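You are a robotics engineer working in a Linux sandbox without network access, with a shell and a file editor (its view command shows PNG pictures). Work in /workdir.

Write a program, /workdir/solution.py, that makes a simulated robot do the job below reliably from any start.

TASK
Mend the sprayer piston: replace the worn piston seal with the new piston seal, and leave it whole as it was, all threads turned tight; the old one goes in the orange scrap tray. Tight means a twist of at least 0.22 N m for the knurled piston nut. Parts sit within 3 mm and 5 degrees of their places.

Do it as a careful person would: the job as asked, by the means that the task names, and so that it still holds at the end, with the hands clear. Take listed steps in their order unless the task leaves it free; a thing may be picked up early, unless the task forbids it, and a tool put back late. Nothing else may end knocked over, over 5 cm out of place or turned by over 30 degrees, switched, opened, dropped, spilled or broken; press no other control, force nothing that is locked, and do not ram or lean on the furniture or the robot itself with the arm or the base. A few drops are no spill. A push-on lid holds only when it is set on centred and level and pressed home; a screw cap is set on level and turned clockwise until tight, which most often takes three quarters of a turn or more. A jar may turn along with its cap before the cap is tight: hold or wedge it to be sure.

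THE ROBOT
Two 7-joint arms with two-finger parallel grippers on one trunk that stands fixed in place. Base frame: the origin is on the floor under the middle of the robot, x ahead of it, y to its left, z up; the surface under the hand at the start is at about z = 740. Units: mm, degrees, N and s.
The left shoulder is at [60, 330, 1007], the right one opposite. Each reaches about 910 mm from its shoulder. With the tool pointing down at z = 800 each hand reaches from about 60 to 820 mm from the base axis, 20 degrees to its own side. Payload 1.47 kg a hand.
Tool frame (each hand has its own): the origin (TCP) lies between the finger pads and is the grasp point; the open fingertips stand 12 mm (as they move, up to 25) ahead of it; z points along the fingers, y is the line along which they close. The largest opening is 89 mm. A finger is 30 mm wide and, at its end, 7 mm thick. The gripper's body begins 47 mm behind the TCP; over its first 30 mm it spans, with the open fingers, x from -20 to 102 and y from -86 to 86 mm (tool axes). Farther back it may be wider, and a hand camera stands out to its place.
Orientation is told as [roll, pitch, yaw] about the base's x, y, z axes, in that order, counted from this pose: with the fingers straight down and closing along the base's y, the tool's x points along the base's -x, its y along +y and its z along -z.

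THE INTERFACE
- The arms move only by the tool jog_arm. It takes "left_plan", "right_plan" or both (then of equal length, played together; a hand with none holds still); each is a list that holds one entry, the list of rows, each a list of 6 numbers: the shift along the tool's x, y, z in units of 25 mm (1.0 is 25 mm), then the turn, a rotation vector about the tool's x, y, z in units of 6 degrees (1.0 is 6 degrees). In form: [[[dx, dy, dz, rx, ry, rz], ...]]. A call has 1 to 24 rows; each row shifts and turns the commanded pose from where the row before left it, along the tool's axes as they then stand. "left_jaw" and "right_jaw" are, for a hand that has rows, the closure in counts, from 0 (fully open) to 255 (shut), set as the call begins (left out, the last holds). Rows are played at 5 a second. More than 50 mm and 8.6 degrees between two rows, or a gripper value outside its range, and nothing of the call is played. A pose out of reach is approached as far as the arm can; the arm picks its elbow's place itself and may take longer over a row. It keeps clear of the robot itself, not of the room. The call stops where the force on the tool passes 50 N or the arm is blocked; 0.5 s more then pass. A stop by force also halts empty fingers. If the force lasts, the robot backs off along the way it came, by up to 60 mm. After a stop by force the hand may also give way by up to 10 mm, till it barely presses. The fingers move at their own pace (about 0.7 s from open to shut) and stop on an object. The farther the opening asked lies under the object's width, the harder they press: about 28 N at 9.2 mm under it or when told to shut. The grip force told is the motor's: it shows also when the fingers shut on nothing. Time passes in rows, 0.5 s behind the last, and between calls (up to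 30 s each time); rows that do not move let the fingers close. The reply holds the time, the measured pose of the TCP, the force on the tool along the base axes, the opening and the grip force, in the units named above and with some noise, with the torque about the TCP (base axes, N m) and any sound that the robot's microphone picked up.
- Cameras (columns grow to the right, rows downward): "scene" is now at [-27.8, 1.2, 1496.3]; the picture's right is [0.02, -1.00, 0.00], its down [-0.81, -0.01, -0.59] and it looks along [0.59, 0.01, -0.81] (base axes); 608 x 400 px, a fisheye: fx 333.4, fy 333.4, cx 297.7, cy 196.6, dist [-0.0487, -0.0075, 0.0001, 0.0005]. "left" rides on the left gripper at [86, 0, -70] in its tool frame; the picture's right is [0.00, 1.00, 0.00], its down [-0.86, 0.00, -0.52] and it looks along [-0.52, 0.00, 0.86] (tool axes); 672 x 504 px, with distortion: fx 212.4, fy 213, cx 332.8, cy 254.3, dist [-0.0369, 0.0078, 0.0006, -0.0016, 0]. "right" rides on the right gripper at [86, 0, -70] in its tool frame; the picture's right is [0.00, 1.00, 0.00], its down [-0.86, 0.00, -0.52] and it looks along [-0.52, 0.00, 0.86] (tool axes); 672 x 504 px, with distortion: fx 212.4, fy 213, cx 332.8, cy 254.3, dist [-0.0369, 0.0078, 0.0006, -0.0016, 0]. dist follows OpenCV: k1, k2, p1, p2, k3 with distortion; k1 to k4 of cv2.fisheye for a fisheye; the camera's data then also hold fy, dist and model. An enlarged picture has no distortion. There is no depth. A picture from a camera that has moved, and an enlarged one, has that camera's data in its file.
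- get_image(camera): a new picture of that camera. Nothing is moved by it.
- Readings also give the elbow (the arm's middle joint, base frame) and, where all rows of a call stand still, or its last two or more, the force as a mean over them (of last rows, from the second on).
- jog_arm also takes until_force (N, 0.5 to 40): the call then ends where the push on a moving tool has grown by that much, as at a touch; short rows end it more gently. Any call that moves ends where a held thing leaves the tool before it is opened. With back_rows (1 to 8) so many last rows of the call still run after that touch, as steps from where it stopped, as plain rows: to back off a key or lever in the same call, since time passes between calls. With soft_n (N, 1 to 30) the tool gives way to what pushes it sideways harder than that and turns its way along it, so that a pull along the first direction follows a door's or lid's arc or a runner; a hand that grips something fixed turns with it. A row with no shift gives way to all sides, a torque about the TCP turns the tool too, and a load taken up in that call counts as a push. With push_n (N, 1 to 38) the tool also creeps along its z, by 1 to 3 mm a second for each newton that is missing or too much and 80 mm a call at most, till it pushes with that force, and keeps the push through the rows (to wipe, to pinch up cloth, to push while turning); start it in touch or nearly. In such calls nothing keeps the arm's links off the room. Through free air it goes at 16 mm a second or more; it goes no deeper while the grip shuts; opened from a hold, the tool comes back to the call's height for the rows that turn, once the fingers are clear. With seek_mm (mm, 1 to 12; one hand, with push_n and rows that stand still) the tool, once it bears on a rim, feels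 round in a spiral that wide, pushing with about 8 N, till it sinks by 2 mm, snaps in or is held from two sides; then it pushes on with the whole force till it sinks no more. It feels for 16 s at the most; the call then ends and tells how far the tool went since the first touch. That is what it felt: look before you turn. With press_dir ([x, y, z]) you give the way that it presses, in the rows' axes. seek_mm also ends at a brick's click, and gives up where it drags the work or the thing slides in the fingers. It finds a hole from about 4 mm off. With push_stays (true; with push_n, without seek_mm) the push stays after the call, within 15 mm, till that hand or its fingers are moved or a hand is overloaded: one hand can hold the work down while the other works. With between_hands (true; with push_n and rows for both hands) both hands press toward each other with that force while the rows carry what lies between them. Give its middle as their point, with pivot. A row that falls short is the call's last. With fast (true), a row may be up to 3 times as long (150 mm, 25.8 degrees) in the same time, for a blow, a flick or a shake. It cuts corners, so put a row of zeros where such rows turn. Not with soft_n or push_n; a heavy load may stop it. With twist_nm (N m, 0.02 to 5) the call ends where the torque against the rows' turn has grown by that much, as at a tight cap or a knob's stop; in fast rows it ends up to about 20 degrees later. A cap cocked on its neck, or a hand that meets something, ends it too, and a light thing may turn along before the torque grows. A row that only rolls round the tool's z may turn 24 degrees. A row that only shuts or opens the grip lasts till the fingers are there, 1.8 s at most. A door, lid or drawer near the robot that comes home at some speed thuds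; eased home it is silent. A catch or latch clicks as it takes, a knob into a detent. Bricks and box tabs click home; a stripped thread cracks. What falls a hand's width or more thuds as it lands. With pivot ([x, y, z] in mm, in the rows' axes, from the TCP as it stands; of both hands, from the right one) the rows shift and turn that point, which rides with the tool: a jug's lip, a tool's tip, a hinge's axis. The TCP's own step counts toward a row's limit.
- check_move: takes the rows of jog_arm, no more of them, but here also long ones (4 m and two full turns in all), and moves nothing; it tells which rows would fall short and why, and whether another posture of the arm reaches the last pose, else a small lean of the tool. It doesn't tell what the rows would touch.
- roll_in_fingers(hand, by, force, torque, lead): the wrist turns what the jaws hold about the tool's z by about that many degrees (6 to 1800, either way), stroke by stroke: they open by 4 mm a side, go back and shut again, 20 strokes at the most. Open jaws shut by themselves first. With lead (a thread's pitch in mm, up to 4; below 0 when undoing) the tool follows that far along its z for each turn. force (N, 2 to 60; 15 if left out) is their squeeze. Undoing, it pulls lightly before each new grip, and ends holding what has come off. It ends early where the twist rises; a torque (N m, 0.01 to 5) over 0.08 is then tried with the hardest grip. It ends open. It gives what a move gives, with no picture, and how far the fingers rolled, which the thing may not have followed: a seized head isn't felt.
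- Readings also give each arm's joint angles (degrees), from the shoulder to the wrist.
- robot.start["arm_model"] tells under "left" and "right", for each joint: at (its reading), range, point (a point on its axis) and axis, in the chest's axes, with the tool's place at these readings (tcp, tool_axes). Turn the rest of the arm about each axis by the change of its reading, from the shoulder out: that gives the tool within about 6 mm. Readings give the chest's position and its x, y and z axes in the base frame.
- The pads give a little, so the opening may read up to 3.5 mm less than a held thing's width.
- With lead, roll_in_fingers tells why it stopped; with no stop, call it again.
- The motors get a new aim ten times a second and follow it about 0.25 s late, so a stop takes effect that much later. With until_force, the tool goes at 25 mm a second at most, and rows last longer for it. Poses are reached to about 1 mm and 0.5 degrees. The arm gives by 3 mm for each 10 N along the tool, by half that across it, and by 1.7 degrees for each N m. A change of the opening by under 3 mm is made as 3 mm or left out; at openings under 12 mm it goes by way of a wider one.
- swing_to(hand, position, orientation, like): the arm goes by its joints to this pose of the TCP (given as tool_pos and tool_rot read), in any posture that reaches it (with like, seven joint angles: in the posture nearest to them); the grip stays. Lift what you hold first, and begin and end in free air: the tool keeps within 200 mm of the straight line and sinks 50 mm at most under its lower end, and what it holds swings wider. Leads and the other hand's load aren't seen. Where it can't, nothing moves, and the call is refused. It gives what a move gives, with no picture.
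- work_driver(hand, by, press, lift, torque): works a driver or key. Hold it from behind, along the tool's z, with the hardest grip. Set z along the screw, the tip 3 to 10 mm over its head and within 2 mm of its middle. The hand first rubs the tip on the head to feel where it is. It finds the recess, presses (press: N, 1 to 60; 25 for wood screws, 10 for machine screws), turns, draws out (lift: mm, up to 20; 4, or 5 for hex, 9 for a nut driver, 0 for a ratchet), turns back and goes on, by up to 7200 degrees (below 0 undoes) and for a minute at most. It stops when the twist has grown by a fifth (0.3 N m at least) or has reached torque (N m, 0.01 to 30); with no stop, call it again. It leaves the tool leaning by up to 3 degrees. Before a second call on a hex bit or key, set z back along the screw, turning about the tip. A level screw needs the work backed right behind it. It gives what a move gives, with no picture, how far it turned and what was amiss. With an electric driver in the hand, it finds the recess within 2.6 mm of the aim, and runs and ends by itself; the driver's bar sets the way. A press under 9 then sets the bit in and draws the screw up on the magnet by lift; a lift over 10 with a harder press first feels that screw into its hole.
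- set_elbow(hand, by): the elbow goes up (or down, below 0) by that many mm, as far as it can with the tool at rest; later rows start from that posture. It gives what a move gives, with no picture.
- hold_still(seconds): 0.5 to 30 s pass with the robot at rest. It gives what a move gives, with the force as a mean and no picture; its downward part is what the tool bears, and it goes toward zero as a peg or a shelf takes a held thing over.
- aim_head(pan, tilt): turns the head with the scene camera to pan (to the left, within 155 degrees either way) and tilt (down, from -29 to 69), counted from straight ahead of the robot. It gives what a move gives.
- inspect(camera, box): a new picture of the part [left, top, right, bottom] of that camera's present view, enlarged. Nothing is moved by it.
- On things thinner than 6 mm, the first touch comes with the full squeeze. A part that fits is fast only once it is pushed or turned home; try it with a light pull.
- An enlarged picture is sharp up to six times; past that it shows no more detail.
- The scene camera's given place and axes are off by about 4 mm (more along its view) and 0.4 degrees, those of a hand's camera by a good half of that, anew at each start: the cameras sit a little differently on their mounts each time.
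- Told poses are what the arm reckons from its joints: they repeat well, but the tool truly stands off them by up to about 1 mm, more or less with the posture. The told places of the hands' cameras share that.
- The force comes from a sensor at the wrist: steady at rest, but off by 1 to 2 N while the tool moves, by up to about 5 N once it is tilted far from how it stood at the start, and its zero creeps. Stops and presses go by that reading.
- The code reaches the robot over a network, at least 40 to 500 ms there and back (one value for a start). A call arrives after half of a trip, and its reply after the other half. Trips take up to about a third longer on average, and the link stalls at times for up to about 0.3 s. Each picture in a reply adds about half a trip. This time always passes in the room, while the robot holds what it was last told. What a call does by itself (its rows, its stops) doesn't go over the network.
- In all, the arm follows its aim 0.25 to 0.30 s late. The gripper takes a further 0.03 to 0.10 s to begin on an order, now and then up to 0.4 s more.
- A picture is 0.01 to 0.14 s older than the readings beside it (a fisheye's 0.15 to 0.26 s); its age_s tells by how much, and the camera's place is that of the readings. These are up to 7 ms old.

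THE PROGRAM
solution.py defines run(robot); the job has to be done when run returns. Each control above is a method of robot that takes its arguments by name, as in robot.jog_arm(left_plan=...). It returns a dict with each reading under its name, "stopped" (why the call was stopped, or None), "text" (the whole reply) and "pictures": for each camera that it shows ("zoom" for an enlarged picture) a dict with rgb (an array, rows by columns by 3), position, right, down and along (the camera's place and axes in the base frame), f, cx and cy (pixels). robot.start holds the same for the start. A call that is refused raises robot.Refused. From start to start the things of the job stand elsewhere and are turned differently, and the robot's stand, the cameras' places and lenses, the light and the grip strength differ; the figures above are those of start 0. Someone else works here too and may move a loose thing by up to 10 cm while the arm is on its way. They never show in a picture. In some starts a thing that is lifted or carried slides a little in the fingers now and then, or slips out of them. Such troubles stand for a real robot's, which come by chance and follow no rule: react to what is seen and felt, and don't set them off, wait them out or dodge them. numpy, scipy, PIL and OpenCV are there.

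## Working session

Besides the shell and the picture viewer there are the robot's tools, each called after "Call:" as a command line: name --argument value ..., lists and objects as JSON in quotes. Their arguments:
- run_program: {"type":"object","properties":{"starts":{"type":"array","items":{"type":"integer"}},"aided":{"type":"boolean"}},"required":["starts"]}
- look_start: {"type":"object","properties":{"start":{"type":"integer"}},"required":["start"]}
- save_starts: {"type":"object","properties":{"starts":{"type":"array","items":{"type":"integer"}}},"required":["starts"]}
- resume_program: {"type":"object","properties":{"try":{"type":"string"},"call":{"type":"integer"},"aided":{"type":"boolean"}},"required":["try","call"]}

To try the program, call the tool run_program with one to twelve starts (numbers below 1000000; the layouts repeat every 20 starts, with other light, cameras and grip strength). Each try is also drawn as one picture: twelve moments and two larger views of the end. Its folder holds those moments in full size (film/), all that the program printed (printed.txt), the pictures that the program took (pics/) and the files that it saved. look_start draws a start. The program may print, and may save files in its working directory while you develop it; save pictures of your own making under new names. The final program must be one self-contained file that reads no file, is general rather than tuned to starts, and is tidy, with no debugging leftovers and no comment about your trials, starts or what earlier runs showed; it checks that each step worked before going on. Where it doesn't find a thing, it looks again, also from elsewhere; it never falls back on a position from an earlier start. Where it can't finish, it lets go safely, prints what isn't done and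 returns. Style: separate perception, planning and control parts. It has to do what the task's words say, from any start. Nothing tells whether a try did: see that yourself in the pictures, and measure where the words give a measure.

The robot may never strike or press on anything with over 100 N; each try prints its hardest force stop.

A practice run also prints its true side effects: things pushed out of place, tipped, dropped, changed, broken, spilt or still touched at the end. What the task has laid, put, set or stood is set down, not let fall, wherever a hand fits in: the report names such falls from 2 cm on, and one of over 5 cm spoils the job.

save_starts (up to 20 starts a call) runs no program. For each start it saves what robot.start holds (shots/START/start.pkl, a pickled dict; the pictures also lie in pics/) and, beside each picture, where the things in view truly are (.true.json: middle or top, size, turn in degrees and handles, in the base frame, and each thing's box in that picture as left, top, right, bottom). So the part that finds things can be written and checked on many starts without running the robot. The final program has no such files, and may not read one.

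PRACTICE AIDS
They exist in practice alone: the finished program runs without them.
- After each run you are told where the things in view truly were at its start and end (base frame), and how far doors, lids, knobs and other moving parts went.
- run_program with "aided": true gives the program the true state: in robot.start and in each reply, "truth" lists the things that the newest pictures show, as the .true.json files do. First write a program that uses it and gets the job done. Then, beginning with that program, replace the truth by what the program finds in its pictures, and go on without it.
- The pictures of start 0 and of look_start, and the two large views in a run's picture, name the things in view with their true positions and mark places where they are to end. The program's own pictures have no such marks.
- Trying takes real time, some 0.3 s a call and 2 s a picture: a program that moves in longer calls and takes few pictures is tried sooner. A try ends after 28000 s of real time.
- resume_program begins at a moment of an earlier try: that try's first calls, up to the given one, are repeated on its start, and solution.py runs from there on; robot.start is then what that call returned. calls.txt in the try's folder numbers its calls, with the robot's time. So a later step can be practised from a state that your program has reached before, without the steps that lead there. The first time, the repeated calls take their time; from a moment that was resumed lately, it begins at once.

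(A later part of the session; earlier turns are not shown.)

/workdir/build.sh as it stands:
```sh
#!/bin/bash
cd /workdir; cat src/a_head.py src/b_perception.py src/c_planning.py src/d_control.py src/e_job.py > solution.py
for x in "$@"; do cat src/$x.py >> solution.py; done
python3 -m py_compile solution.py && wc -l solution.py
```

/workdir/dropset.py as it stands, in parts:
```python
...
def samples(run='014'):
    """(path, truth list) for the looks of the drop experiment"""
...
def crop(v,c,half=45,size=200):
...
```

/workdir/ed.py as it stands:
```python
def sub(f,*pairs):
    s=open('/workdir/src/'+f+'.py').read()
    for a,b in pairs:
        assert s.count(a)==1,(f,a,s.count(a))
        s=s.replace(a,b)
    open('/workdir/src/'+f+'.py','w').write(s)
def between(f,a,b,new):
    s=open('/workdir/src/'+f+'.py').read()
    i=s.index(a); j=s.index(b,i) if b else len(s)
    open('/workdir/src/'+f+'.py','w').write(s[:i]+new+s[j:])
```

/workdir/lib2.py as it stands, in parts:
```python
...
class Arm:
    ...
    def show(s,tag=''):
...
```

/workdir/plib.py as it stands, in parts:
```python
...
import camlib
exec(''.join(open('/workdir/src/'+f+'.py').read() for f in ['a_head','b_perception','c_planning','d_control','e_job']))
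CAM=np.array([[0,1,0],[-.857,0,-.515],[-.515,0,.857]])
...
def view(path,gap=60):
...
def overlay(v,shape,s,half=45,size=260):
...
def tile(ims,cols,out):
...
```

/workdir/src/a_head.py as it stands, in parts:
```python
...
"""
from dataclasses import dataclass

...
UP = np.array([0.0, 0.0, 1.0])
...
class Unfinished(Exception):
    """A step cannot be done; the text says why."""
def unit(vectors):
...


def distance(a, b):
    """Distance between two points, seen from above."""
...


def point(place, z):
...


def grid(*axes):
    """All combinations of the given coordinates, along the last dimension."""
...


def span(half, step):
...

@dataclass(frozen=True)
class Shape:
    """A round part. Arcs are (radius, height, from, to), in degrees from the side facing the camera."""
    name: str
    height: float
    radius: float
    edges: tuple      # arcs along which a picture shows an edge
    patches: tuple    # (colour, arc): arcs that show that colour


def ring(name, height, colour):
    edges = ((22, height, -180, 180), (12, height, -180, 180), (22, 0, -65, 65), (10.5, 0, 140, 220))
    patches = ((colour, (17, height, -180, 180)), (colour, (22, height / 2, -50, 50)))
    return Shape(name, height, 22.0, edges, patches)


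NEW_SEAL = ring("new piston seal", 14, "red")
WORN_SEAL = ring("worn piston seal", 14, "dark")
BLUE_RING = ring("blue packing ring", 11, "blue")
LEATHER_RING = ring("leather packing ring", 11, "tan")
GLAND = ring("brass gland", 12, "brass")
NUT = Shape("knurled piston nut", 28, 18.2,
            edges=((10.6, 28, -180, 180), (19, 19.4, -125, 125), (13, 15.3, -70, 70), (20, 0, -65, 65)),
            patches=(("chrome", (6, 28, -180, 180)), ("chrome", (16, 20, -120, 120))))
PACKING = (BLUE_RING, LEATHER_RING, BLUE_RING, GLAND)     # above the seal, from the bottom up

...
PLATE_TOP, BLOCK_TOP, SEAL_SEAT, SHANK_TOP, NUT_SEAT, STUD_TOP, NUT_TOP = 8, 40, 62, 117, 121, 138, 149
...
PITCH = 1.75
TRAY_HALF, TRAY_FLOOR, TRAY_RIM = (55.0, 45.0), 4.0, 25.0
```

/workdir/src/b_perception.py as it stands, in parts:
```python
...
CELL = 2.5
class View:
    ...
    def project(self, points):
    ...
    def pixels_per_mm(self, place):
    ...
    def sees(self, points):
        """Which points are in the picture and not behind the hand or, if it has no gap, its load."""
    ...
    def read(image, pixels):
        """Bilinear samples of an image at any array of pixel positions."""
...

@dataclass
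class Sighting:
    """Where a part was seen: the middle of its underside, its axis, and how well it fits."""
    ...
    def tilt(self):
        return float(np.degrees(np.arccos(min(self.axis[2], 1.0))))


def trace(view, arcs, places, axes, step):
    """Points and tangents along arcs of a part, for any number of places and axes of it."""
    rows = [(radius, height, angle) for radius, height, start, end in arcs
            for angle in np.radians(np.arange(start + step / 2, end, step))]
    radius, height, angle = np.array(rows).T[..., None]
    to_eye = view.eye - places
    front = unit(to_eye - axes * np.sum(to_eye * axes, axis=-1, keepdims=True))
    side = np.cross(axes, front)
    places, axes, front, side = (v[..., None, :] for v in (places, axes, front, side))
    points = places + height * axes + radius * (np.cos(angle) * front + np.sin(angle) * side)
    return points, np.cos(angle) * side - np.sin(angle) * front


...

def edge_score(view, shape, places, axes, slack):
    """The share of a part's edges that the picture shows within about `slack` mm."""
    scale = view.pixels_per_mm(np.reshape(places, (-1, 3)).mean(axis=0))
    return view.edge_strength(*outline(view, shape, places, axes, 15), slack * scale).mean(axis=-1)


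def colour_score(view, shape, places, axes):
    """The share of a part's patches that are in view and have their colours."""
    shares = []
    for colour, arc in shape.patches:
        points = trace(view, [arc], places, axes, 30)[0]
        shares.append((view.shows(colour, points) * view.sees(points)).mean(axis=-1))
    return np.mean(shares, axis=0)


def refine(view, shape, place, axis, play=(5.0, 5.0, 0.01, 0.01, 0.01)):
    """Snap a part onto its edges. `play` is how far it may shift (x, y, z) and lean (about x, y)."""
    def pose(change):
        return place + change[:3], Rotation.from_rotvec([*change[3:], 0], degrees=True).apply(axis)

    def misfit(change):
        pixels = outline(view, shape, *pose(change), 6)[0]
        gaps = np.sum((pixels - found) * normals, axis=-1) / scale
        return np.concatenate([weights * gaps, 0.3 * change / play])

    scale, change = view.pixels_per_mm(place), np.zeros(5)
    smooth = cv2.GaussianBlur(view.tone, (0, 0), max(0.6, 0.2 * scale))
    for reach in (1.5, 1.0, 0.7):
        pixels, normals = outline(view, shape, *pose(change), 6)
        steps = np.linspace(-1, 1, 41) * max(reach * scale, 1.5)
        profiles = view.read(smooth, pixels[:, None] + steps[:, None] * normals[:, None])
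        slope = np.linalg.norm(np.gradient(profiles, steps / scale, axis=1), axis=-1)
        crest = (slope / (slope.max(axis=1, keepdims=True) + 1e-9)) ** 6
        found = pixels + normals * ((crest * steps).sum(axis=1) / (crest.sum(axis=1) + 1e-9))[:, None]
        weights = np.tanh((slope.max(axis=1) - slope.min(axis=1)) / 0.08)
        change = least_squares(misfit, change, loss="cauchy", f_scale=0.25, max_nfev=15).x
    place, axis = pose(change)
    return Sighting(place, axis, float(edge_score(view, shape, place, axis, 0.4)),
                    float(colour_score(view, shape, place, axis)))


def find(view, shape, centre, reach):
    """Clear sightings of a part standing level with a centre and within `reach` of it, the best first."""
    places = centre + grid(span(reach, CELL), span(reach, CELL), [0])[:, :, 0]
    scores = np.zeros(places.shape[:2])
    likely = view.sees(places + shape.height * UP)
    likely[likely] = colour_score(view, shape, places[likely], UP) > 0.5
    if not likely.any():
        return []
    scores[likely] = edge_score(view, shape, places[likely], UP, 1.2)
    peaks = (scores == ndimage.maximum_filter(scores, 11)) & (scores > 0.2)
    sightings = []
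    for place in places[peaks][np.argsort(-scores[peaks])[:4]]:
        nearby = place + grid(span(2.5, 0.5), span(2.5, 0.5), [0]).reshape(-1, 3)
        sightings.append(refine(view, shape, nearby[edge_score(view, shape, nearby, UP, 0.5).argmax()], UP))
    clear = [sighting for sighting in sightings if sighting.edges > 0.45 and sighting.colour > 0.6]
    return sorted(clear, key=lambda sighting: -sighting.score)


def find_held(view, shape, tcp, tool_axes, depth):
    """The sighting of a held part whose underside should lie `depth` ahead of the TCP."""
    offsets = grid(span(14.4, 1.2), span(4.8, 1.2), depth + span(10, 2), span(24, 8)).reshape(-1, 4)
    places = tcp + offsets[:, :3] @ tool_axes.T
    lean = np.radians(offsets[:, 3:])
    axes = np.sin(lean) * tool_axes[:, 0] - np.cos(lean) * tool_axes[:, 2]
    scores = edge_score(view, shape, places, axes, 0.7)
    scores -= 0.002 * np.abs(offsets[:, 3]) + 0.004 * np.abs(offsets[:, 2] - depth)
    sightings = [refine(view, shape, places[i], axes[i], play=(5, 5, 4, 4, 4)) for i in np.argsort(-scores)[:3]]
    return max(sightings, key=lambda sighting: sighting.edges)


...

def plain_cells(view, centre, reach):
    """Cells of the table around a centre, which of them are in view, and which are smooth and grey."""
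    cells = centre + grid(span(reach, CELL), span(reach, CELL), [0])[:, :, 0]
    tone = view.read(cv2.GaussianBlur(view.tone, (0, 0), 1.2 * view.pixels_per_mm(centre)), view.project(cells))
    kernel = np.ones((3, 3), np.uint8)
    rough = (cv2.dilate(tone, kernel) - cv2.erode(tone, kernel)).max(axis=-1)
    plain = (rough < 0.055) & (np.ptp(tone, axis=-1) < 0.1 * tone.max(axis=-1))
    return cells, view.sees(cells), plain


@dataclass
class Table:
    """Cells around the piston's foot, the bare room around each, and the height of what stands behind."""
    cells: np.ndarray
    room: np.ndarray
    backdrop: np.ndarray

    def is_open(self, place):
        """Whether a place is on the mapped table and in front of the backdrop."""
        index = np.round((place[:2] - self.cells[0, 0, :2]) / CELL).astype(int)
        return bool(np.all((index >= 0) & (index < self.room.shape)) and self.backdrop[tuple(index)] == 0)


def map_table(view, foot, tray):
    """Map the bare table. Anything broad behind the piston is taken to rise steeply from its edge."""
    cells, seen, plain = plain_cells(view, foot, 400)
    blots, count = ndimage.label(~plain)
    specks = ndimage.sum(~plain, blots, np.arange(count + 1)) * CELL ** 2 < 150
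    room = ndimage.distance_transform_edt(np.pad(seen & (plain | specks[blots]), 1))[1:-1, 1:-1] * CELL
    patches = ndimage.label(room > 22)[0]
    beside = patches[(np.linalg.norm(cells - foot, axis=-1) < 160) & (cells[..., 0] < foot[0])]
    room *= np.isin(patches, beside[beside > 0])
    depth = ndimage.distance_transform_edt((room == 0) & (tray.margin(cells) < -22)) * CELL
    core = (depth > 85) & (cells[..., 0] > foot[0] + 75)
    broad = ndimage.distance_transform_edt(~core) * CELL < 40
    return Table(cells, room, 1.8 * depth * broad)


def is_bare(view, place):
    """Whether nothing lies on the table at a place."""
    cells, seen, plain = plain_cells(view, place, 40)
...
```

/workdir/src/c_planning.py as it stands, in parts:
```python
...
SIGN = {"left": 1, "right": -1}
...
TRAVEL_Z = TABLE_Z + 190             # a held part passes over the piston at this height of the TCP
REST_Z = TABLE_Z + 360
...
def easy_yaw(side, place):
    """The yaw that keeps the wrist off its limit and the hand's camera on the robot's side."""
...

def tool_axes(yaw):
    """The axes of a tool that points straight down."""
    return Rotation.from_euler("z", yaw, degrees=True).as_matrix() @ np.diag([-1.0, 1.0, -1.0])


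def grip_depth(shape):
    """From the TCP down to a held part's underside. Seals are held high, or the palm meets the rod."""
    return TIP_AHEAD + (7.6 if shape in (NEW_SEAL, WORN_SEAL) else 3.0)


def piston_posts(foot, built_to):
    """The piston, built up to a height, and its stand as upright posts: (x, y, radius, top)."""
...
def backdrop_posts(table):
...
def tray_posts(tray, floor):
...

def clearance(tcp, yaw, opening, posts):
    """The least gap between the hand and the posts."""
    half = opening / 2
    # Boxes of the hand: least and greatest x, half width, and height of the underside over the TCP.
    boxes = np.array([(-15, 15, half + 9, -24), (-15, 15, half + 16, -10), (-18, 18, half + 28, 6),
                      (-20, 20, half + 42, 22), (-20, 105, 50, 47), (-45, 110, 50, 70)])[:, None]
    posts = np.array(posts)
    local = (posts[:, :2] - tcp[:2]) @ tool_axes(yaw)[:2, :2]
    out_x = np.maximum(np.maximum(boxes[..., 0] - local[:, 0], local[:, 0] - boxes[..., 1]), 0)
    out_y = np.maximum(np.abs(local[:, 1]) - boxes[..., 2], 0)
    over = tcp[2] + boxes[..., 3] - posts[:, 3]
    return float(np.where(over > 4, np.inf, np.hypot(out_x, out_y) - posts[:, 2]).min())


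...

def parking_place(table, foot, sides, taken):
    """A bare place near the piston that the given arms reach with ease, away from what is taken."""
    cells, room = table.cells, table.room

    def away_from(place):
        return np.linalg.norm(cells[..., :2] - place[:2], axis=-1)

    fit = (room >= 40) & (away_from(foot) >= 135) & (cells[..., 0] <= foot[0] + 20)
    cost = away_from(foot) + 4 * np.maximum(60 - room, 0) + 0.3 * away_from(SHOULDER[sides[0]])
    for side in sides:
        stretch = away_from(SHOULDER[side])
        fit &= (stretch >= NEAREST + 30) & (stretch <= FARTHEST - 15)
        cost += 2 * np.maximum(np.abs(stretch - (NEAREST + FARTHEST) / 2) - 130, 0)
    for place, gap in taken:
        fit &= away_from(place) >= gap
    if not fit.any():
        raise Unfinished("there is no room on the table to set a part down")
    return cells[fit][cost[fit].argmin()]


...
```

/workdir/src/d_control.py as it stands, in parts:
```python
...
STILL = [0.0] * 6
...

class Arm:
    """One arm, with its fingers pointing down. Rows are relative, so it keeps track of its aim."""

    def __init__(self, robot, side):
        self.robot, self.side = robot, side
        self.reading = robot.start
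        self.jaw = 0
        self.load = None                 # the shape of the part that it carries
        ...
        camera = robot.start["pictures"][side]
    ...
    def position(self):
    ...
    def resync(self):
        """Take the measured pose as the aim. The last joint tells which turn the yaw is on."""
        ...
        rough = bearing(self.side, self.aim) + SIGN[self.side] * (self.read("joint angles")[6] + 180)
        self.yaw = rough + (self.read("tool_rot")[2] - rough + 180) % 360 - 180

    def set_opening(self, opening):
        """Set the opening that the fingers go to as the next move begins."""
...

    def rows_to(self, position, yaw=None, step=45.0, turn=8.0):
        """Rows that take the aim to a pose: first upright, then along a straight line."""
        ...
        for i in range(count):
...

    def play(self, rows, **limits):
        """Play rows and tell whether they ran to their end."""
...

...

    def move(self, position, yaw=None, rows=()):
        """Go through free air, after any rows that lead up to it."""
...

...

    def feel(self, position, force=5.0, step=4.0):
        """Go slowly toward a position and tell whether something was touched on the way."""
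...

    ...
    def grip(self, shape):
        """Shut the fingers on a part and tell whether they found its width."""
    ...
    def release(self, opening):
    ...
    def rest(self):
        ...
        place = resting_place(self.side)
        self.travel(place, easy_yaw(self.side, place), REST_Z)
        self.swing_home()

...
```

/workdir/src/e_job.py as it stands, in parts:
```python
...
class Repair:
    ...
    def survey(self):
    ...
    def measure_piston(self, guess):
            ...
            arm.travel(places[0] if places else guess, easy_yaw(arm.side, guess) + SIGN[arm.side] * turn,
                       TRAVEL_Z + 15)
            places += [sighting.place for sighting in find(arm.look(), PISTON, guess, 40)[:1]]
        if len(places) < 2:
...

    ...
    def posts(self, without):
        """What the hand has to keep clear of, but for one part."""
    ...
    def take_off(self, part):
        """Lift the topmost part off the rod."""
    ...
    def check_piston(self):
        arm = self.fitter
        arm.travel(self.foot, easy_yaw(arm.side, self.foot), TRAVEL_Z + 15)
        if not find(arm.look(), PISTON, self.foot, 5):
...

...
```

View /workdir/v/a.png

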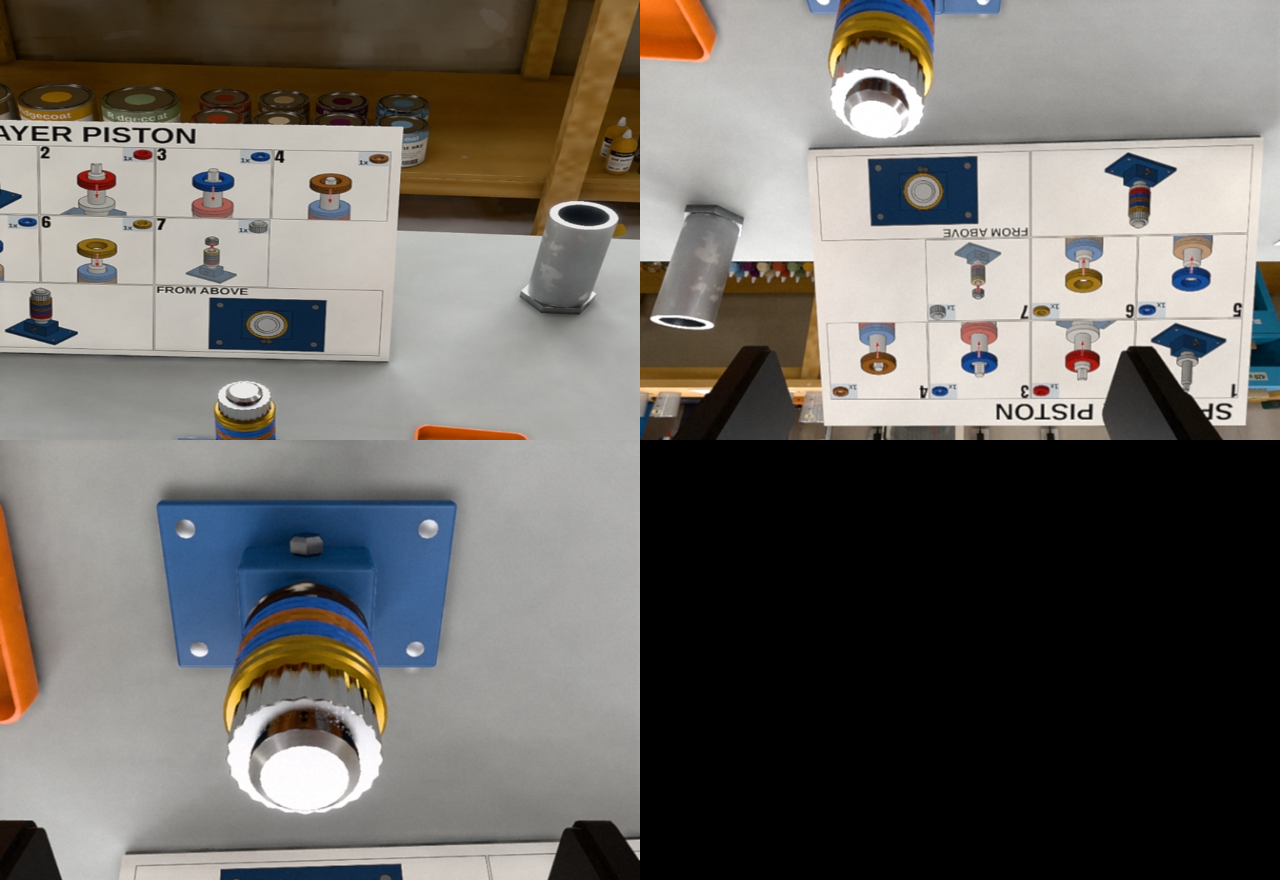

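```bash
cd /workdir && python3 - <<'EOF'
from ed import *
between('a_head','@dataclass(frozen=True)\nclass Shape:','def ring(','''@dataclass(frozen=True)
class Shape:
    """A round part. Arcs are (radius, height, from, to), in degrees from the side facing the camera."""
    name: str
    height: float
    radius: float
    edges: tuple      # arcs along which a picture shows an edge
    patches: tuple    # (colour, arc): arcs that show that colour
    ribs: tuple = ()  # edges along the axis: (radius, degrees, from height, to height)


''')
sub('a_head',('from dataclasses import dataclass','from dataclasses import dataclass, replace'),
('''PACKING = (BLUE''','''NUT_FROM_SIDE = replace(NUT,
                        edges=((18.2, 0, -90, 90), (18.2, 19.4, -90, 90), (13, 25, -90, 90), (10.6, 28, -90, 90)),
                        patches=(("chrome", (18, 10, -60, 60)),),
                        ribs=tuple((18.2, angle, 2, 19) for angle in (-85, -45, -15, 15, 45, 85)))
NUT_FROM_BELOW = replace(NUT,
                         edges=((18.2, 0, -180, 180), (6.5, 0, -180, 180), (18.2, 19.4, -70, 70)),
                         patches=(("dark", (2, 0, -180, 180)), ("chrome", (12, 0, -180, 180))))
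PACKING = (BLUE'''),
('''TRAY_HALF, TRAY_FLOOR, TRAY_RIM = (55.0, 45.0), 4.0, 25.0
''','''TRAY_HALF, TRAY_FLOOR, TRAY_RIM = (55.0, 45.0), 4.0, 25.0


def odd_lies(shape):
    """How a dropped part may lie, if not flat on the table: (its looks, tilt, height of its underside's middle)."""
    lies = [(shape, 0, PLATE_TOP), (shape, 14, 5), (shape, 24, 9)]
    if shape is NUT:
        lies += [(NUT_FROM_SIDE, 90, 18.2), (NUT_FROM_BELOW, 136, 27), (NUT_FROM_BELOW, 180, 28)]
    return lies
'''))
between('b_perception','def trace(','def edge_score(','''def trace(view, places, axes, step, arcs, ribs=()):
    """Points and tangents along arcs and ribs of a part, for any number of places and axes of it."""
    rows = [(radius, height, np.radians(angle), False) for radius, height, start, end in arcs
            for angle in np.arange(start + step / 2, end, step)]
    rows += [(radius, height, np.radians(angle), True) for radius, angle, start, end in ribs
             for height in np.arange(start, end, step / 3)]
    radius, height, angle, is_rib = np.array(rows).T[..., None]
    to_eye = view.eye - places
    front = unit(to_eye - axes * np.sum(to_eye * axes, axis=-1, keepdims=True))
    side = np.cross(axes, front)
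    places, axes, front, side = (v[..., None, :] for v in (places, axes, front, side))
    points = places + height * axes + radius * (np.cos(angle) * front + np.sin(angle) * side)
    return points, np.where(is_rib, axes, np.cos(angle) * side - np.sin(angle) * front)


def outline(view, shape, places, axes, step):
    """Pixels and normals of the edges that a part would show."""
    points, tangents = trace(view, places, axes, step, shape.edges, shape.ribs)
    pixels = view.project(points)
    along = unit(view.project(points + 0.5 * tangents) - pixels)
    return pixels, along[..., ::-1] * [1, -1]


''')
sub('b_perception',('points = trace(view, [arc], places, axes, 30)[0]','points = trace(view, places, axes, 30, [arc])[0]'),
('''def refine(view, shape, place, axis, play=(5.0, 5.0, 0.01, 0.01, 0.01)):
    """Snap a part onto its edges. `play` is how far it may shift (x, y, z) and lean (about x, y)."""
    def pose(change):
        return place + change[:3], Rotation.from_rotvec([*change[3:], 0], degrees=True).apply(axis)
''','''def refine(view, shape, place, axis, rise, turn):
    """Snap a part onto its edges. It may shift sideways, and rise and turn by about as much as is given."""
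    def pose(change):
        return place + change[:3], Rotation.from_rotvec(change[3:], degrees=True).apply(axis)
'''),
('''    scale, change = view.pixels_per_mm(place), np.zeros(5)
''','''    scale, change = view.pixels_per_mm(place), np.zeros(6)
    play = np.maximum([5, 5, rise, turn, turn, turn], 0.01)
'''),
('play=(5, 5, 4, 4, 4))','rise=4, turn=4)'),
('np.arccos(min(self.axis[2], 1.0))','np.arccos(np.clip(self.axis[2], -1, 1))'))
between('b_perception','def find(view','def find_held(','''def plain_cells(view, centre, reach):
    """Level cells around a centre, which of them are in view, and which are smooth and grey."""
    cells = centre + grid(span(reach, CELL), span(reach, CELL), [0])[:, :, 0]
    tone = view.read(cv2.GaussianBlur(view.tone, (0, 0), 1.2 * view.pixels_per_mm(centre)), view.project(cells))
    kernel = np.ones((3, 3), np.uint8)
    rough = (cv2.dilate(tone, kernel) - cv2.erode(tone, kernel)).max(axis=-1)
    plain = (rough < 0.055) & (np.ptp(tone, axis=-1) < 0.1 * tone.max(axis=-1))
    return cells, view.sees(cells), plain


def leaning_axes(tilt):
    """Axes of a given tilt, all round."""
    tilt = np.radians(tilt)
    turns = np.linspace(0, 2 * np.pi, 1 + int(23 * np.sin(tilt)), endpoint=False)
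    return np.stack([np.sin(tilt) * np.cos(turns), np.sin(tilt) * np.sin(turns), np.cos(tilt) + 0 * turns], -1)


def find(view, shape, centre, reach, tilt=0, play=0.0, allowed=None):
    """Clear sightings of a part level with a centre and within `reach` of it, the best first.

    Its height and tilt may be off by about `play`. `allowed` tells of places whether it can be there."""
    axes = leaning_axes(tilt)
    middles, likely, plain = plain_cells(view, centre + shape.height / 2 * axes[0, 2] * UP, reach)
    likely &= ndimage.uniform_filter(1.0 - plain, 13) > 0.25
    if allowed:
        likely &= allowed(middles)
    scores = np.zeros((len(axes), *likely.shape))
    for axis, layer in zip(axes, scores):
        places, coloured = middles - shape.height / 2 * axis, likely.copy()
        coloured[likely] = colour_score(view, shape, places[likely], axis) > 0.5
        if coloured.any():
            layer[coloured] = edge_score(view, shape, places[coloured], axis, 1.2)
    best, axes = scores.max(axis=0), axes[scores.argmax(axis=0)]
    peaks = np.argwhere((best == ndimage.maximum_filter(best, 11)) & (best > 0.2))
    sightings = []
    for peak in sorted(map(tuple, peaks), key=lambda peak: -best[peak])[:4]:
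        axis = axes[peak]
        nearby = middles[peak] - shape.height / 2 * axis + grid(span(2.5, 0.5), span(2.5, 0.5), [0]).reshape(-1, 3)
        place = nearby[edge_score(view, shape, nearby, axis, 0.5).argmax()]
        sightings.append(refine(view, shape, place, axis, rise=play, turn=2 * play))
    clear = [sighting for sighting in sightings if sighting.edges > 0.45 and sighting.colour > 0.6]
    return sorted(clear, key=lambda sighting: -sighting.score)


''')
s=open('src/b_perception.py').read()
i=s.rindex('def plain_cells'); j=s.index('@dataclass\nclass Table')
open('src/b_perception.py','w').write(s[:i]+s[j:])
EOF
cat > t8.py <<'EOF'
from dropset import *
import sys
SH={s.name:s for s in (NEW_SEAL,WORN_SEAL,BLUE_RING,LEATHER_RING,GLAND,NUT)}
ims=[];seen={}
only=sys.argv[1] if len(sys.argv)>1 else ''
for p,T,part,foot in samples():
    v=None
    for t in T:
        c=np.array(t['centre'])
        if t['name'] not in SH or c[2]<700 or distance(c,foot)<5 or only not in t['name']: continue
        sh=SH[t['name']]
        if sh is not NUT and c[2]<751 and t['tilt'] in (0,180): continue
        v=v or view(p)
        if not v.sees(c) or distance(c,v.eye)>170: continue
        key=(p.split('/')[1],t['name'],tuple((c/15).round()))
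        seen[key]=seen.get(key,0)+1
        if seen[key]>(5 if sh is NUT else 3): continue
        t0=time.time(); res=[]
        for look,tilt,z,play in [(sh,0,0,0)]+[(*l,3) for l in odd_lies(sh)]:
            r=[s for s in find(v,look,point(c,740+z),30,tilt,play)]
            res.append((r[0].score,look,r[0]) if r else (0,look,None))
        sc,look,s=max(res,key=lambda r:r[0])
        if s is None: print(p[5:],t['name'][:5],t['tilt'],'NONE'); ims.append(crop(v,c,42,170)); continue
        m=s.place+s.axis*sh.height/2
        print(len(ims),p[14:].replace('/pics',''),t['name'][:5],'t%d z%d'%(t['tilt'],c[2]-740),'|',' '.join('%.2f'%r[0] for r in res),'| t%.0f'%s.tilt,(m-c).round(1),'%.1fs'%(time.time()-t0))
        im=overlay(v,look,s,40,170); cv2.putText(im,'%d t%s>%d'%(len(ims),t['tilt'],s.tilt),(2,12),0,0.45,(255,255,0),1); ims.append(im)
tile(ims,9,'v/a.png')
EOF
python3 t8.py
```

```text
0 100/062_left knurl t136 z17 | 0.00 0.00 0.43 0.38 0.00 0.84 0.51 | t134 [-2.5 -0.3  2.2] 3.2s
1 100/064_left knurl t136 z17 | 0.00 0.00 0.00 0.00 0.00 0.72 0.00 | t136 [-0.6 -1.  -2.9] 2.3s
2 100/067_left knurl t136 z17 | 0.00 0.52 0.51 0.52 0.44 0.85 0.82 | t140 [ 1.6  1.4 -1.9] 1.6s
3 100/085_left knurl t137 z17 | 0.00 0.00 0.00 0.00 0.00 0.69 0.00 | t137 [-2.   1.5 -1.8] 2.1s
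4 100/088_left knurl t137 z17 | 0.00 0.00 0.54 0.50 0.53 0.64 0.66 | t171 [ 8.8 -1.6 -8.1] 1.6s
5 100/141_left blue  t166 z10 | 0.63 0.92 0.92 0.92 | t12 [  2.6   4.6 -12.9] 1.0s
6 100/144_left blue  t166 z10 | 0.69 0.69 0.92 0.92 | t13 [ -1.2   1.9 -11.5] 1.5s
7 100/146_left blue  t166 z10 | 0.85 0.88 0.66 0.91 | t11 [ 1.6 -0.8 -8.9] 1.3s
8 108/080_left brass t0 z14 | 0.86 0.80 0.83 0.68 | t0 [ 3.9  2.9 -8. ] 0.7s
9 108/083_left brass t0 z14 | 0.98 0.98 0.79 0.85 | t3 [ -4.8   3.8 -10.3] 1.1s
10 108/085_left brass t0 z14 | 0.73 0.00 0.00 0.64 | t0 [-3.8 -5.2 -8. ] 0.9s
11 110/057_left knurl t180 z14 | 0.00 0.52 0.59 0.61 0.00 0.70 0.77 | t179 [ 0.3 -5.6  6.5] 1.4s
12 110/062_left knurl t180 z14 | 0.46 0.00 0.00 0.47 0.47 0.74 0.74 | t179 [0.3 3.1 5.4] 1.5s
13 110/084_left knurl t180 z14 | 0.00 0.00 0.43 0.45 0.00 0.60 0.67 | t178 [-2.5  3.7  0.3] 1.5s
14 110/104_left knurl t180 z14 | 0.00 0.00 0.00 0.00 0.00 0.68 0.72 | t179 [0.7 1.7 7.6] 2.0s
15 114/059_left knurl t0 z22 | 0.66 0.58 0.50 0.67 0.55 0.47 0.59 | t22 [ 1.5  0.5 -0.4] 1.8s
16 114/061_left knurl t0 z22 | 0.77 0.60 0.75 0.60 0.64 0.00 0.00 | t0 [-2.4  2.6 -8. ] 2.6s
17 114/064_left knurl t0 z22 | 0.75 0.73 0.75 0.78 0.68 0.58 0.64 | t20 [-1.2 -0.1  1. ] 3.6s
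014_start116/pics/068_left knurl 90 NONE
19 116/071_left knurl t90 z19 | 0.00 0.00 0.00 0.55 0.51 0.00 0.00 | t37 [11.6 -0.2  9.1] 3.7s
20 116/091_left brass t13 z11 | 0.97 0.91 0.98 0.93 | t15 [ 1.2 -2.3 -1.4] 1.1s
21 116/091_left knurl t90 z19 | 0.00 0.00 0.00 0.46 0.46 0.00 0.47 | t176 [ -0.1  -7.2 -13.1] 3.6s
22 116/093_left brass t13 z11 | 0.77 0.81 0.82 0.79 | t15 [ -2.3   3.8 -16.5] 0.6s
23 116/093_left knurl t90 z19 | 0.00 0.00 0.00 0.00 0.55 0.35 0.00 | t98 [ 1.8 -4.8 -4.5] 3.1s
24 116/095_left brass t13 z11 | 0.60 0.73 0.75 0.71 | t12 [ -6.2  -4.  -16.9] 1.8s
25 116/115_left knurl t90 z19 | 0.00 0.00 0.00 0.40 0.50 0.00 0.00 | t94 [ 29.   20.3 -11.1] 2.2s
26 117/058_left knurl t90 z19 | 0.45 0.50 0.40 0.45 0.54 0.00 0.00 | t94 [-1.8  1.1 -2.9] 2.0s
27 117/060_left knurl t90 z19 | 0.47 0.48 0.53 0.00 0.51 0.49 0.00 | t8 [-10.    0.1  -4.7] 2.7s
28 117/063_left knurl t90 z19 | 0.00 0.47 0.00 0.46 0.49 0.00 0.00 | t94 [-3.6 -1.7  0.7] 4.6s
29 117/079_left knurl t90 z19 | 0.56 0.54 0.54 0.57 0.50 0.00 0.00 | t13 [-7.6  2.6 -2.2] 2.9s
30 117/081_left knurl t90 z19 | 0.52 0.54 0.56 0.49 0.67 0.47 0.00 | t92 [-0.1 -1.4 -0.6] 4.0s
31 117/101_left blue  t22 z13 | 0.84 0.79 0.80 0.84 | t0 [-0.4  4.  -7.5] 2.8s
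32 117/103_left blue  t22 z13 | 0.60 0.54 0.86 0.87 | t22 [ -4.2   3.  -10.5] 2.4s
33 117/105_left blue  t22 z13 | 0.49 0.00 0.00 0.81 | t24 [ 0.5 -0.2 -3.4] 1.9s
34 117/138_left blue  t175 z16 | 0.86 0.92 0.93 0.88 | t20 [ 1.6  3.7 -6. ] 2.7s
35 117/140_left blue  t175 z16 | 0.79 0.79 0.81 0.80 | t15 [-1.1  0.5 -3.9] 2.1s
36 117/142_left blue  t175 z16 | 0.86 0.74 0.82 0.78 | t0 [-26.6  35.  -10.5] 2.1s
37 117/156_left blue  t172 z16 | 0.84 0.93 0.95 0.91 | t26 [ 3.4  5.3 -6.2] 2.2s
38 117/158_left blue  t172 z16 | 0.84 0.82 0.84 0.77 | t16 [-0.6  2.7 -6.2] 2.2s
39 117/160_left blue  t172 z16 | 0.77 0.69 0.68 0.88 | t6 [-36.5  25.4 -14.4] 2.5s
40 119/058_left knurl t90 z19 | 0.49 0.00 0.44 0.51 0.47 0.00 0.00 | t27 [ -0.1  -0.5 -13.9] 1.5s
41 119/060_left knurl t90 z19 | 0.52 0.56 0.56 0.62 0.65 0.43 0.57 | t95 [-3.8 -0.3 -0.4] 1.6s
42 119/063_left knurl t90 z19 | 0.55 0.59 0.61 0.58 0.62 0.36 0.49 | t99 [-3.3  1.9  1.7] 2.2s
43 119/081_left knurl t90 z19 | 0.00 0.46 0.55 0.00 0.48 0.00 0.39 | t9 [-2.7 -0.2  0.1] 2.3s
44 119/083_left knurl t90 z19 | 0.55 0.55 0.62 0.64 0.63 0.42 0.39 | t18 [-7.7  0.6 -3.3] 2.2s
45 119/159_left worn  t14 z12 | 0.62 0.61 0.67 0.68 | t12 [  6.5   5.5 -22.2] 2.3s
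46 119/161_left worn  t14 z12 | 0.59 0.61 0.60 0.55 | t9 [-2.9  1.9 -9.8] 2.1s
47 119/163_left worn  t14 z12 | 0.57 0.55 0.55 0.52 | t0 [-2.  -0.8 -5. ] 2.1s
```

View /workdir/v/a.png

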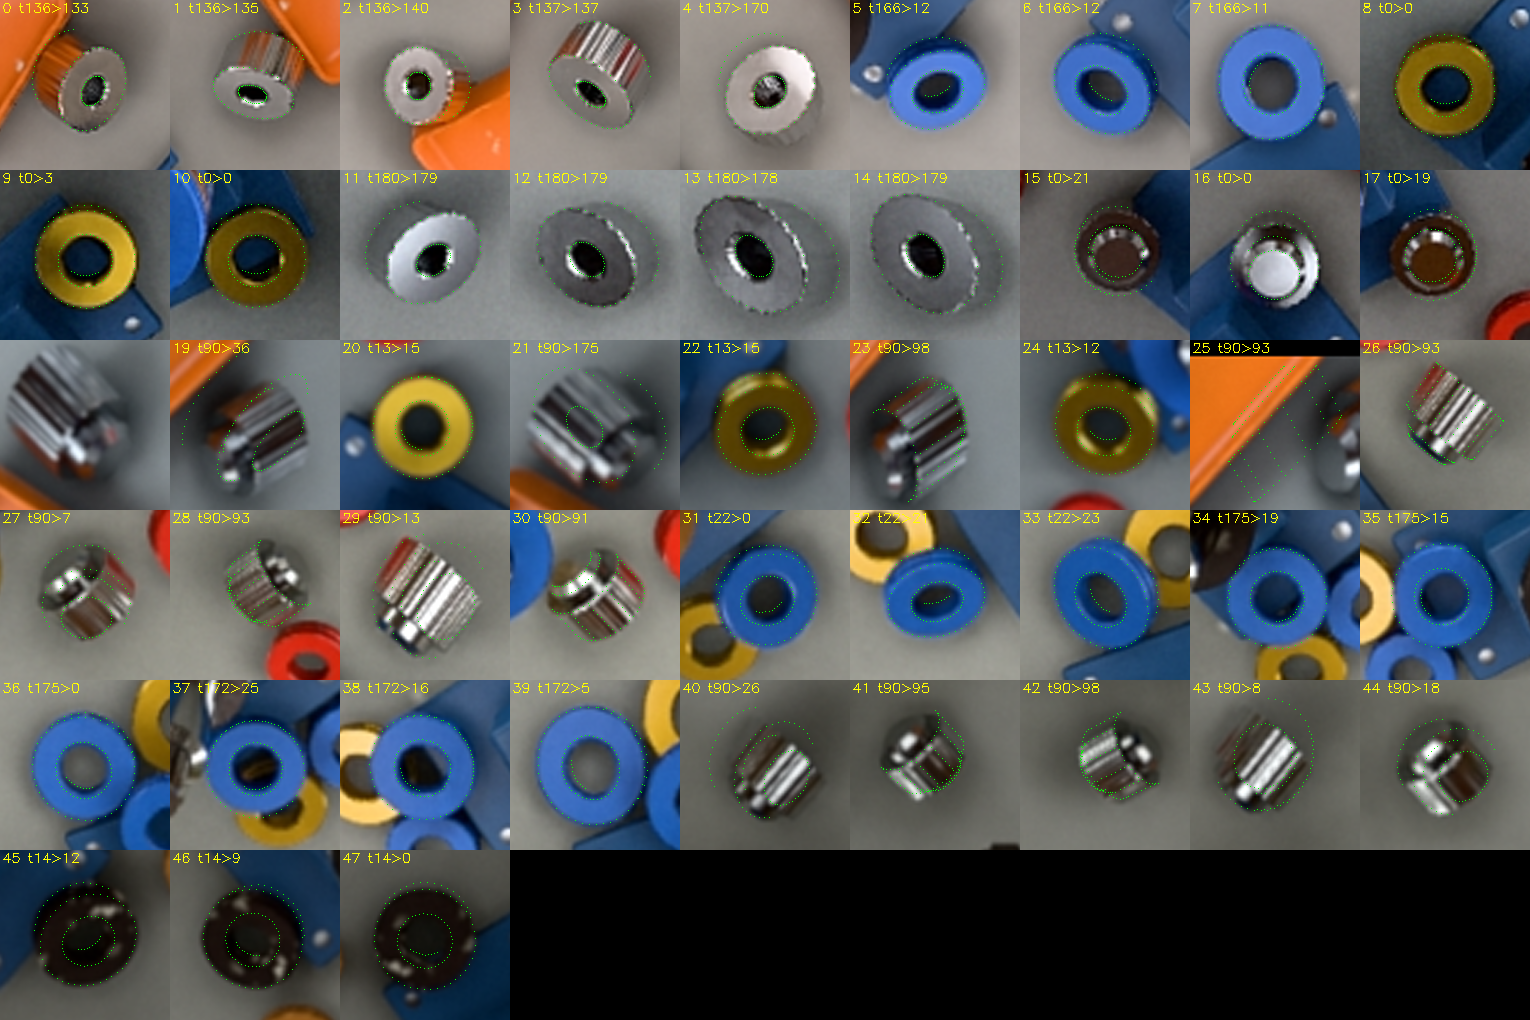

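```bash
cd /workdir && python3 - <<'EOF'
from ed import *
between('a_head','\n\ndef odd_lies(',None,'')
sub('a_head',('PACKING = (BLUE','''# How a nut that has fallen over may lie: what shows of it, its tilt, and the height of its underside's middle.
FALLEN_NUTS = ((NUT_FROM_SIDE, 90, 18.2), (NUT_FROM_BELOW, 136, 27.0), (NUT_FROM_BELOW, 180, 28.0))
PACKING = (BLUE'''))
open('src/a_head.py','a').write('\n')

between('c_planning','def tool_axes(','def grip_depth','''def tool_axes(yaw, lean=0.0):
    """The axes of a tool that points down; a lean raises its camera's side."""
    return Rotation.from_euler("yz", [lean, yaw], degrees=True).as_matrix() @ np.diag([-1.0, 1.0, -1.0])


''')
between('c_planning','def clearance(','def parking_place','''def clearance(tcp, axes, opening, posts):
    """The least gap between the hand and the posts."""
    half = opening / 2
    # Boxes of the hand: least and greatest x, half width, and height of the underside over the TCP.
    boxes = np.array([(-15, 15, half + 9, -24), (-15, 15, half + 16, -10), (-18, 18, half + 28, 6),
                      (-20, 20, half + 42, 22), (-20, 105, 50, 47), (-45, 110, 50, 70)])[:, None]
    x, y, below = ((posts[:, [0, 1, 3]] - tcp) @ axes).T
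    out_x = np.maximum(np.maximum(boxes[..., 0] - x, x - boxes[..., 1]), 0)
    out_y = np.maximum(np.abs(y) - boxes[..., 2], 0)
    return float(np.where(boxes[..., 3] + below > 4, np.inf, np.hypot(out_x, out_y) - posts[:, 2]).min())


def angle_between(a, b, period=360):
    return abs((a - b + period / 2) % period - period / 2)


def usable_yaws(side, place):
    return easy_yaw(side, place) + SIGN[side] * np.arange(-40, 271, 5)


def crowding(tcp, axes, opening, posts):
    """The cost of coming near the posts."""
    gap = clearance(tcp, axes, opening, posts)
    return 15 - min(gap, 15) + 10 * max(2 - gap, 0)


def release_yaw(side, tcp, opening, posts, wish, lean=0.0):
    """The yaw nearest to a wish at which the opening hand clears the posts."""
    return min(usable_yaws(side, tcp),
               key=lambda yaw: 0.06 * abs(yaw - wish) + crowding(tcp, tool_axes(yaw, lean), opening, posts))


def plan_grasp(side, tcp, axis, opening, posts, blocked):
    """The yaw and lean for taking a loose part across its axis. Close to the stand, the fingers
    may have to stop on its plate, or the hand may have to lean away from the piston."""
    def cost(yaw, lean, rise):
        total = 0.06 * abs(yaw - easy_yaw(side, tcp)) + 13 * (lean != 0) + 13 * (rise != 0)
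        total += 15 * sum(angle_between(yaw, other, 180) < 30 for other in blocked)
        if np.hypot(*axis[:2]) > 0.5:
            off_top = angle_between(yaw + 180, np.degrees(np.arctan2(axis[1], axis[0])))
            total += 3 * min(off_top, 180 - off_top) + 30 * (off_top > 90)
        return total + crowding(tcp + rise * UP, tool_axes(yaw, lean), opening, posts)

    choices = [(yaw, lean, rise) for yaw in usable_yaws(side, tcp) for lean in (0, -15) for rise in (0, 10)]
    return min(choices, key=lambda choice: cost(*choice))[:2]


def righting_lean(axis, axes):
    """How far to lean a hand that holds a nut, for the nut to come nearer to upright when it is set down."""
    top = axis @ axes
    return 45.0 if top[2] > -0.7 and top[0] > -0.3 else 0.0


''')

sub('d_control',('"""One arm, with its fingers pointing down. Rows','"""One arm, with its fingers pointing down or leaning. Rows'),
('''        self.yaw = rough + (self.read("tool_rot")[2] - rough + 180) % 360 - 180
''','''        _, pitch, yaw = self.read("tool_rot")
        self.yaw, self.lean = rough + (yaw - rough + 180) % 360 - 180, pitch if abs(pitch) > 4 else 0.0
'''))
between('d_control','    def rows_to(','    def play(','''    def rows_to(self, position, yaw=None, lean=None, step=45.0, turn=8.0):
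        """Rows that square the tool up and then take the aim along a straight line to a pose."""
        start = np.array([self.yaw, self.lean])
        end = np.array([self.yaw if yaw is None else yaw, self.lean if lean is None else lean])
        stray = turn_between(self.aim_axes, tool_axes(*start))
        count = int(np.ceil(np.linalg.norm(stray) / 8 - 0.002))
        rows = [[0, 0, 0, *(stray / count / 6)] for _ in range(count)]
        shift = position - self.aim
        count = max(1, int(np.ceil(max(np.linalg.norm(shift) / step, np.linalg.norm(end - start) / turn))))
        poses = [tool_axes(*angles) for angles in np.linspace(start, end, count + 1)]
        rows += [[*(shift @ a / count / 25), *(turn_between(a, b) / 6)] for a, b in zip(poses, poses[1:])]
        self.aim, self.aim_axes, (self.yaw, self.lean) = np.array(position, float), poses[-1], end
        return rows

''')
between('d_control','    def move(','    def feel(','''    def move(self, position, yaw=None, lean=None, rows=()):
        """Go through free air, after any rows that lead up to it."""
        rows = [*rows, *self.rows_to(position, yaw, lean)]
        yaw, lean = self.yaw, self.lean
        if not self.play(rows) or np.linalg.norm(self.position - position) > 5:
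            self.resync()
            if not self.play(self.rows_to(position, yaw, lean, step=20), until_force=15) \\
                    or np.linalg.norm(self.position - position) > 5:
                self.resync()
                raise Unfinished(f"the {self.side} hand cannot get to {np.round(position)}")

    def travel(self, place, yaw, lean=0.0, height=TRAVEL_Z):
        """Go up, over the piston's top, to above a place."""
        rows = self.rows_to(point(self.aim, TRAVEL_Z)) + [STILL] if self.aim[2] < TRAVEL_Z - 1 else []
        self.move(point(place, height), yaw, lean, rows)

''')
sub('d_control',('''class Arm:''','''def turn_between(axes, other):
    """The rotation vector, in the first axes, that takes them to the other ones."""
    return Rotation.from_matrix(axes.T @ other).as_rotvec(degrees=True).round(8)


class Arm:'''),
('easy_yaw(self.side, place), REST_Z)','easy_yaw(self.side, place), height=REST_Z)'))
sub('e_job',('''* turn,
                       TRAVEL_Z + 15)''','''* turn,
                       height=TRAVEL_Z + 15)'''),
('easy_yaw(arm.side, self.foot), TRAVEL_Z + 15)','easy_yaw(arm.side, self.foot), height=TRAVEL_Z + 15)'),
('''        return piston_posts(self.foot, built_to) + tray_posts(self.tray, self.foot[2]) + loose \\
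            + backdrop_posts(self.table)''','''        return np.array(piston_posts(self.foot, built_to) + tray_posts(self.tray, self.foot[2]) + loose
                        + backdrop_posts(self.table))'''))
EOF
cat > src/z_exp.py <<'EOF'

import json as _json
def _nut(r):
    return ([t for t in r.get('truth',[]) if 'knurled' in t['name']] or [None])[0]
def _run(robot):
    rp=Repair(robot); rp.survey(); arm=rp.fitter; nut=rp.nut
    rng=np.random.default_rng(int(abs(rp.foot[0]*1000+rp.foot[1]*77)))
    P=open('exp.txt','w',buffering=1); print('foot',rp.foot,file=P); data=[]
    place=parking_place(rp.table,rp.foot,('left',),[(rp.new.place,85),(rp.tray.centre,120)])
    def looks(c,axis,turns):
        t=None
        for turn in turns:
            arm.travel(c,easy_yaw('left',c)+turn+rng.uniform(-25,25)); arm.move(point(c,rp.foot[2]+115))
            r=robot.get_image(camera='left'); t=_nut(r) or t
            if t: c=np.array(t['centre'])
            z=robot.inspect(camera='left',box=[262,160,402,300])
            data.append(dict(n=robot.n,truth=t,axis=list(axis),eye=list(map(float,r['pictures']['left']['position']))))
            _json.dump(data,open('data.json','w'))
        print('   nut',t and (t['centre'],t['tilt']),file=P)
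        return c,t
    def lay(lean):
        yaw=release_yaw('left',place+27*UP,55,rp.posts(nut),easy_yaw('left',place)+rng.uniform(0,60),lean)
        arm.travel(place,yaw,lean); arm.move(place+85*UP); arm.feel(place+39*UP,step=5) or arm.feel(place+19*UP,force=4,step=2)
        print('lay lean',lean,'yaw',yaw,'z',arm.position[2]-place[2],'F',arm.read('force'),'joints',arm.read('joint angles'),file=P)
        arm.release(49); return yaw
    rp.take_off(nut)
    yaw=lay(66); axis=-tool_axes(yaw)[:,0]
    c,t=looks(place,axis,(0,80,160,230))
    for k in range(3):
        if not t or t['tilt']<20: break
        goal=c+13*UP
        yaw,lean=plan_grasp('left',goal,axis,55,rp.posts(nut),[])
        arm.set_opening(55); arm.travel(c,yaw,lean); arm.move(point(c,rp.foot[2]+115)); arm.feel(goal,step=5)
        ok=arm.grip(NUT); arm.load=NUT; loc=axis@arm.axes; lean=righting_lean(axis,arm.axes)
        print('grip',ok,arm.opening,'yaw',yaw,'local',loc.round(2),'lean',lean,file=P)
        yaw=lay(lean); axis=tool_axes(yaw)@loc
        c,t=looks(place,axis,(0,120))
EOF
./build.sh z_debug z_exp
```

```text
1299 solution.py
```

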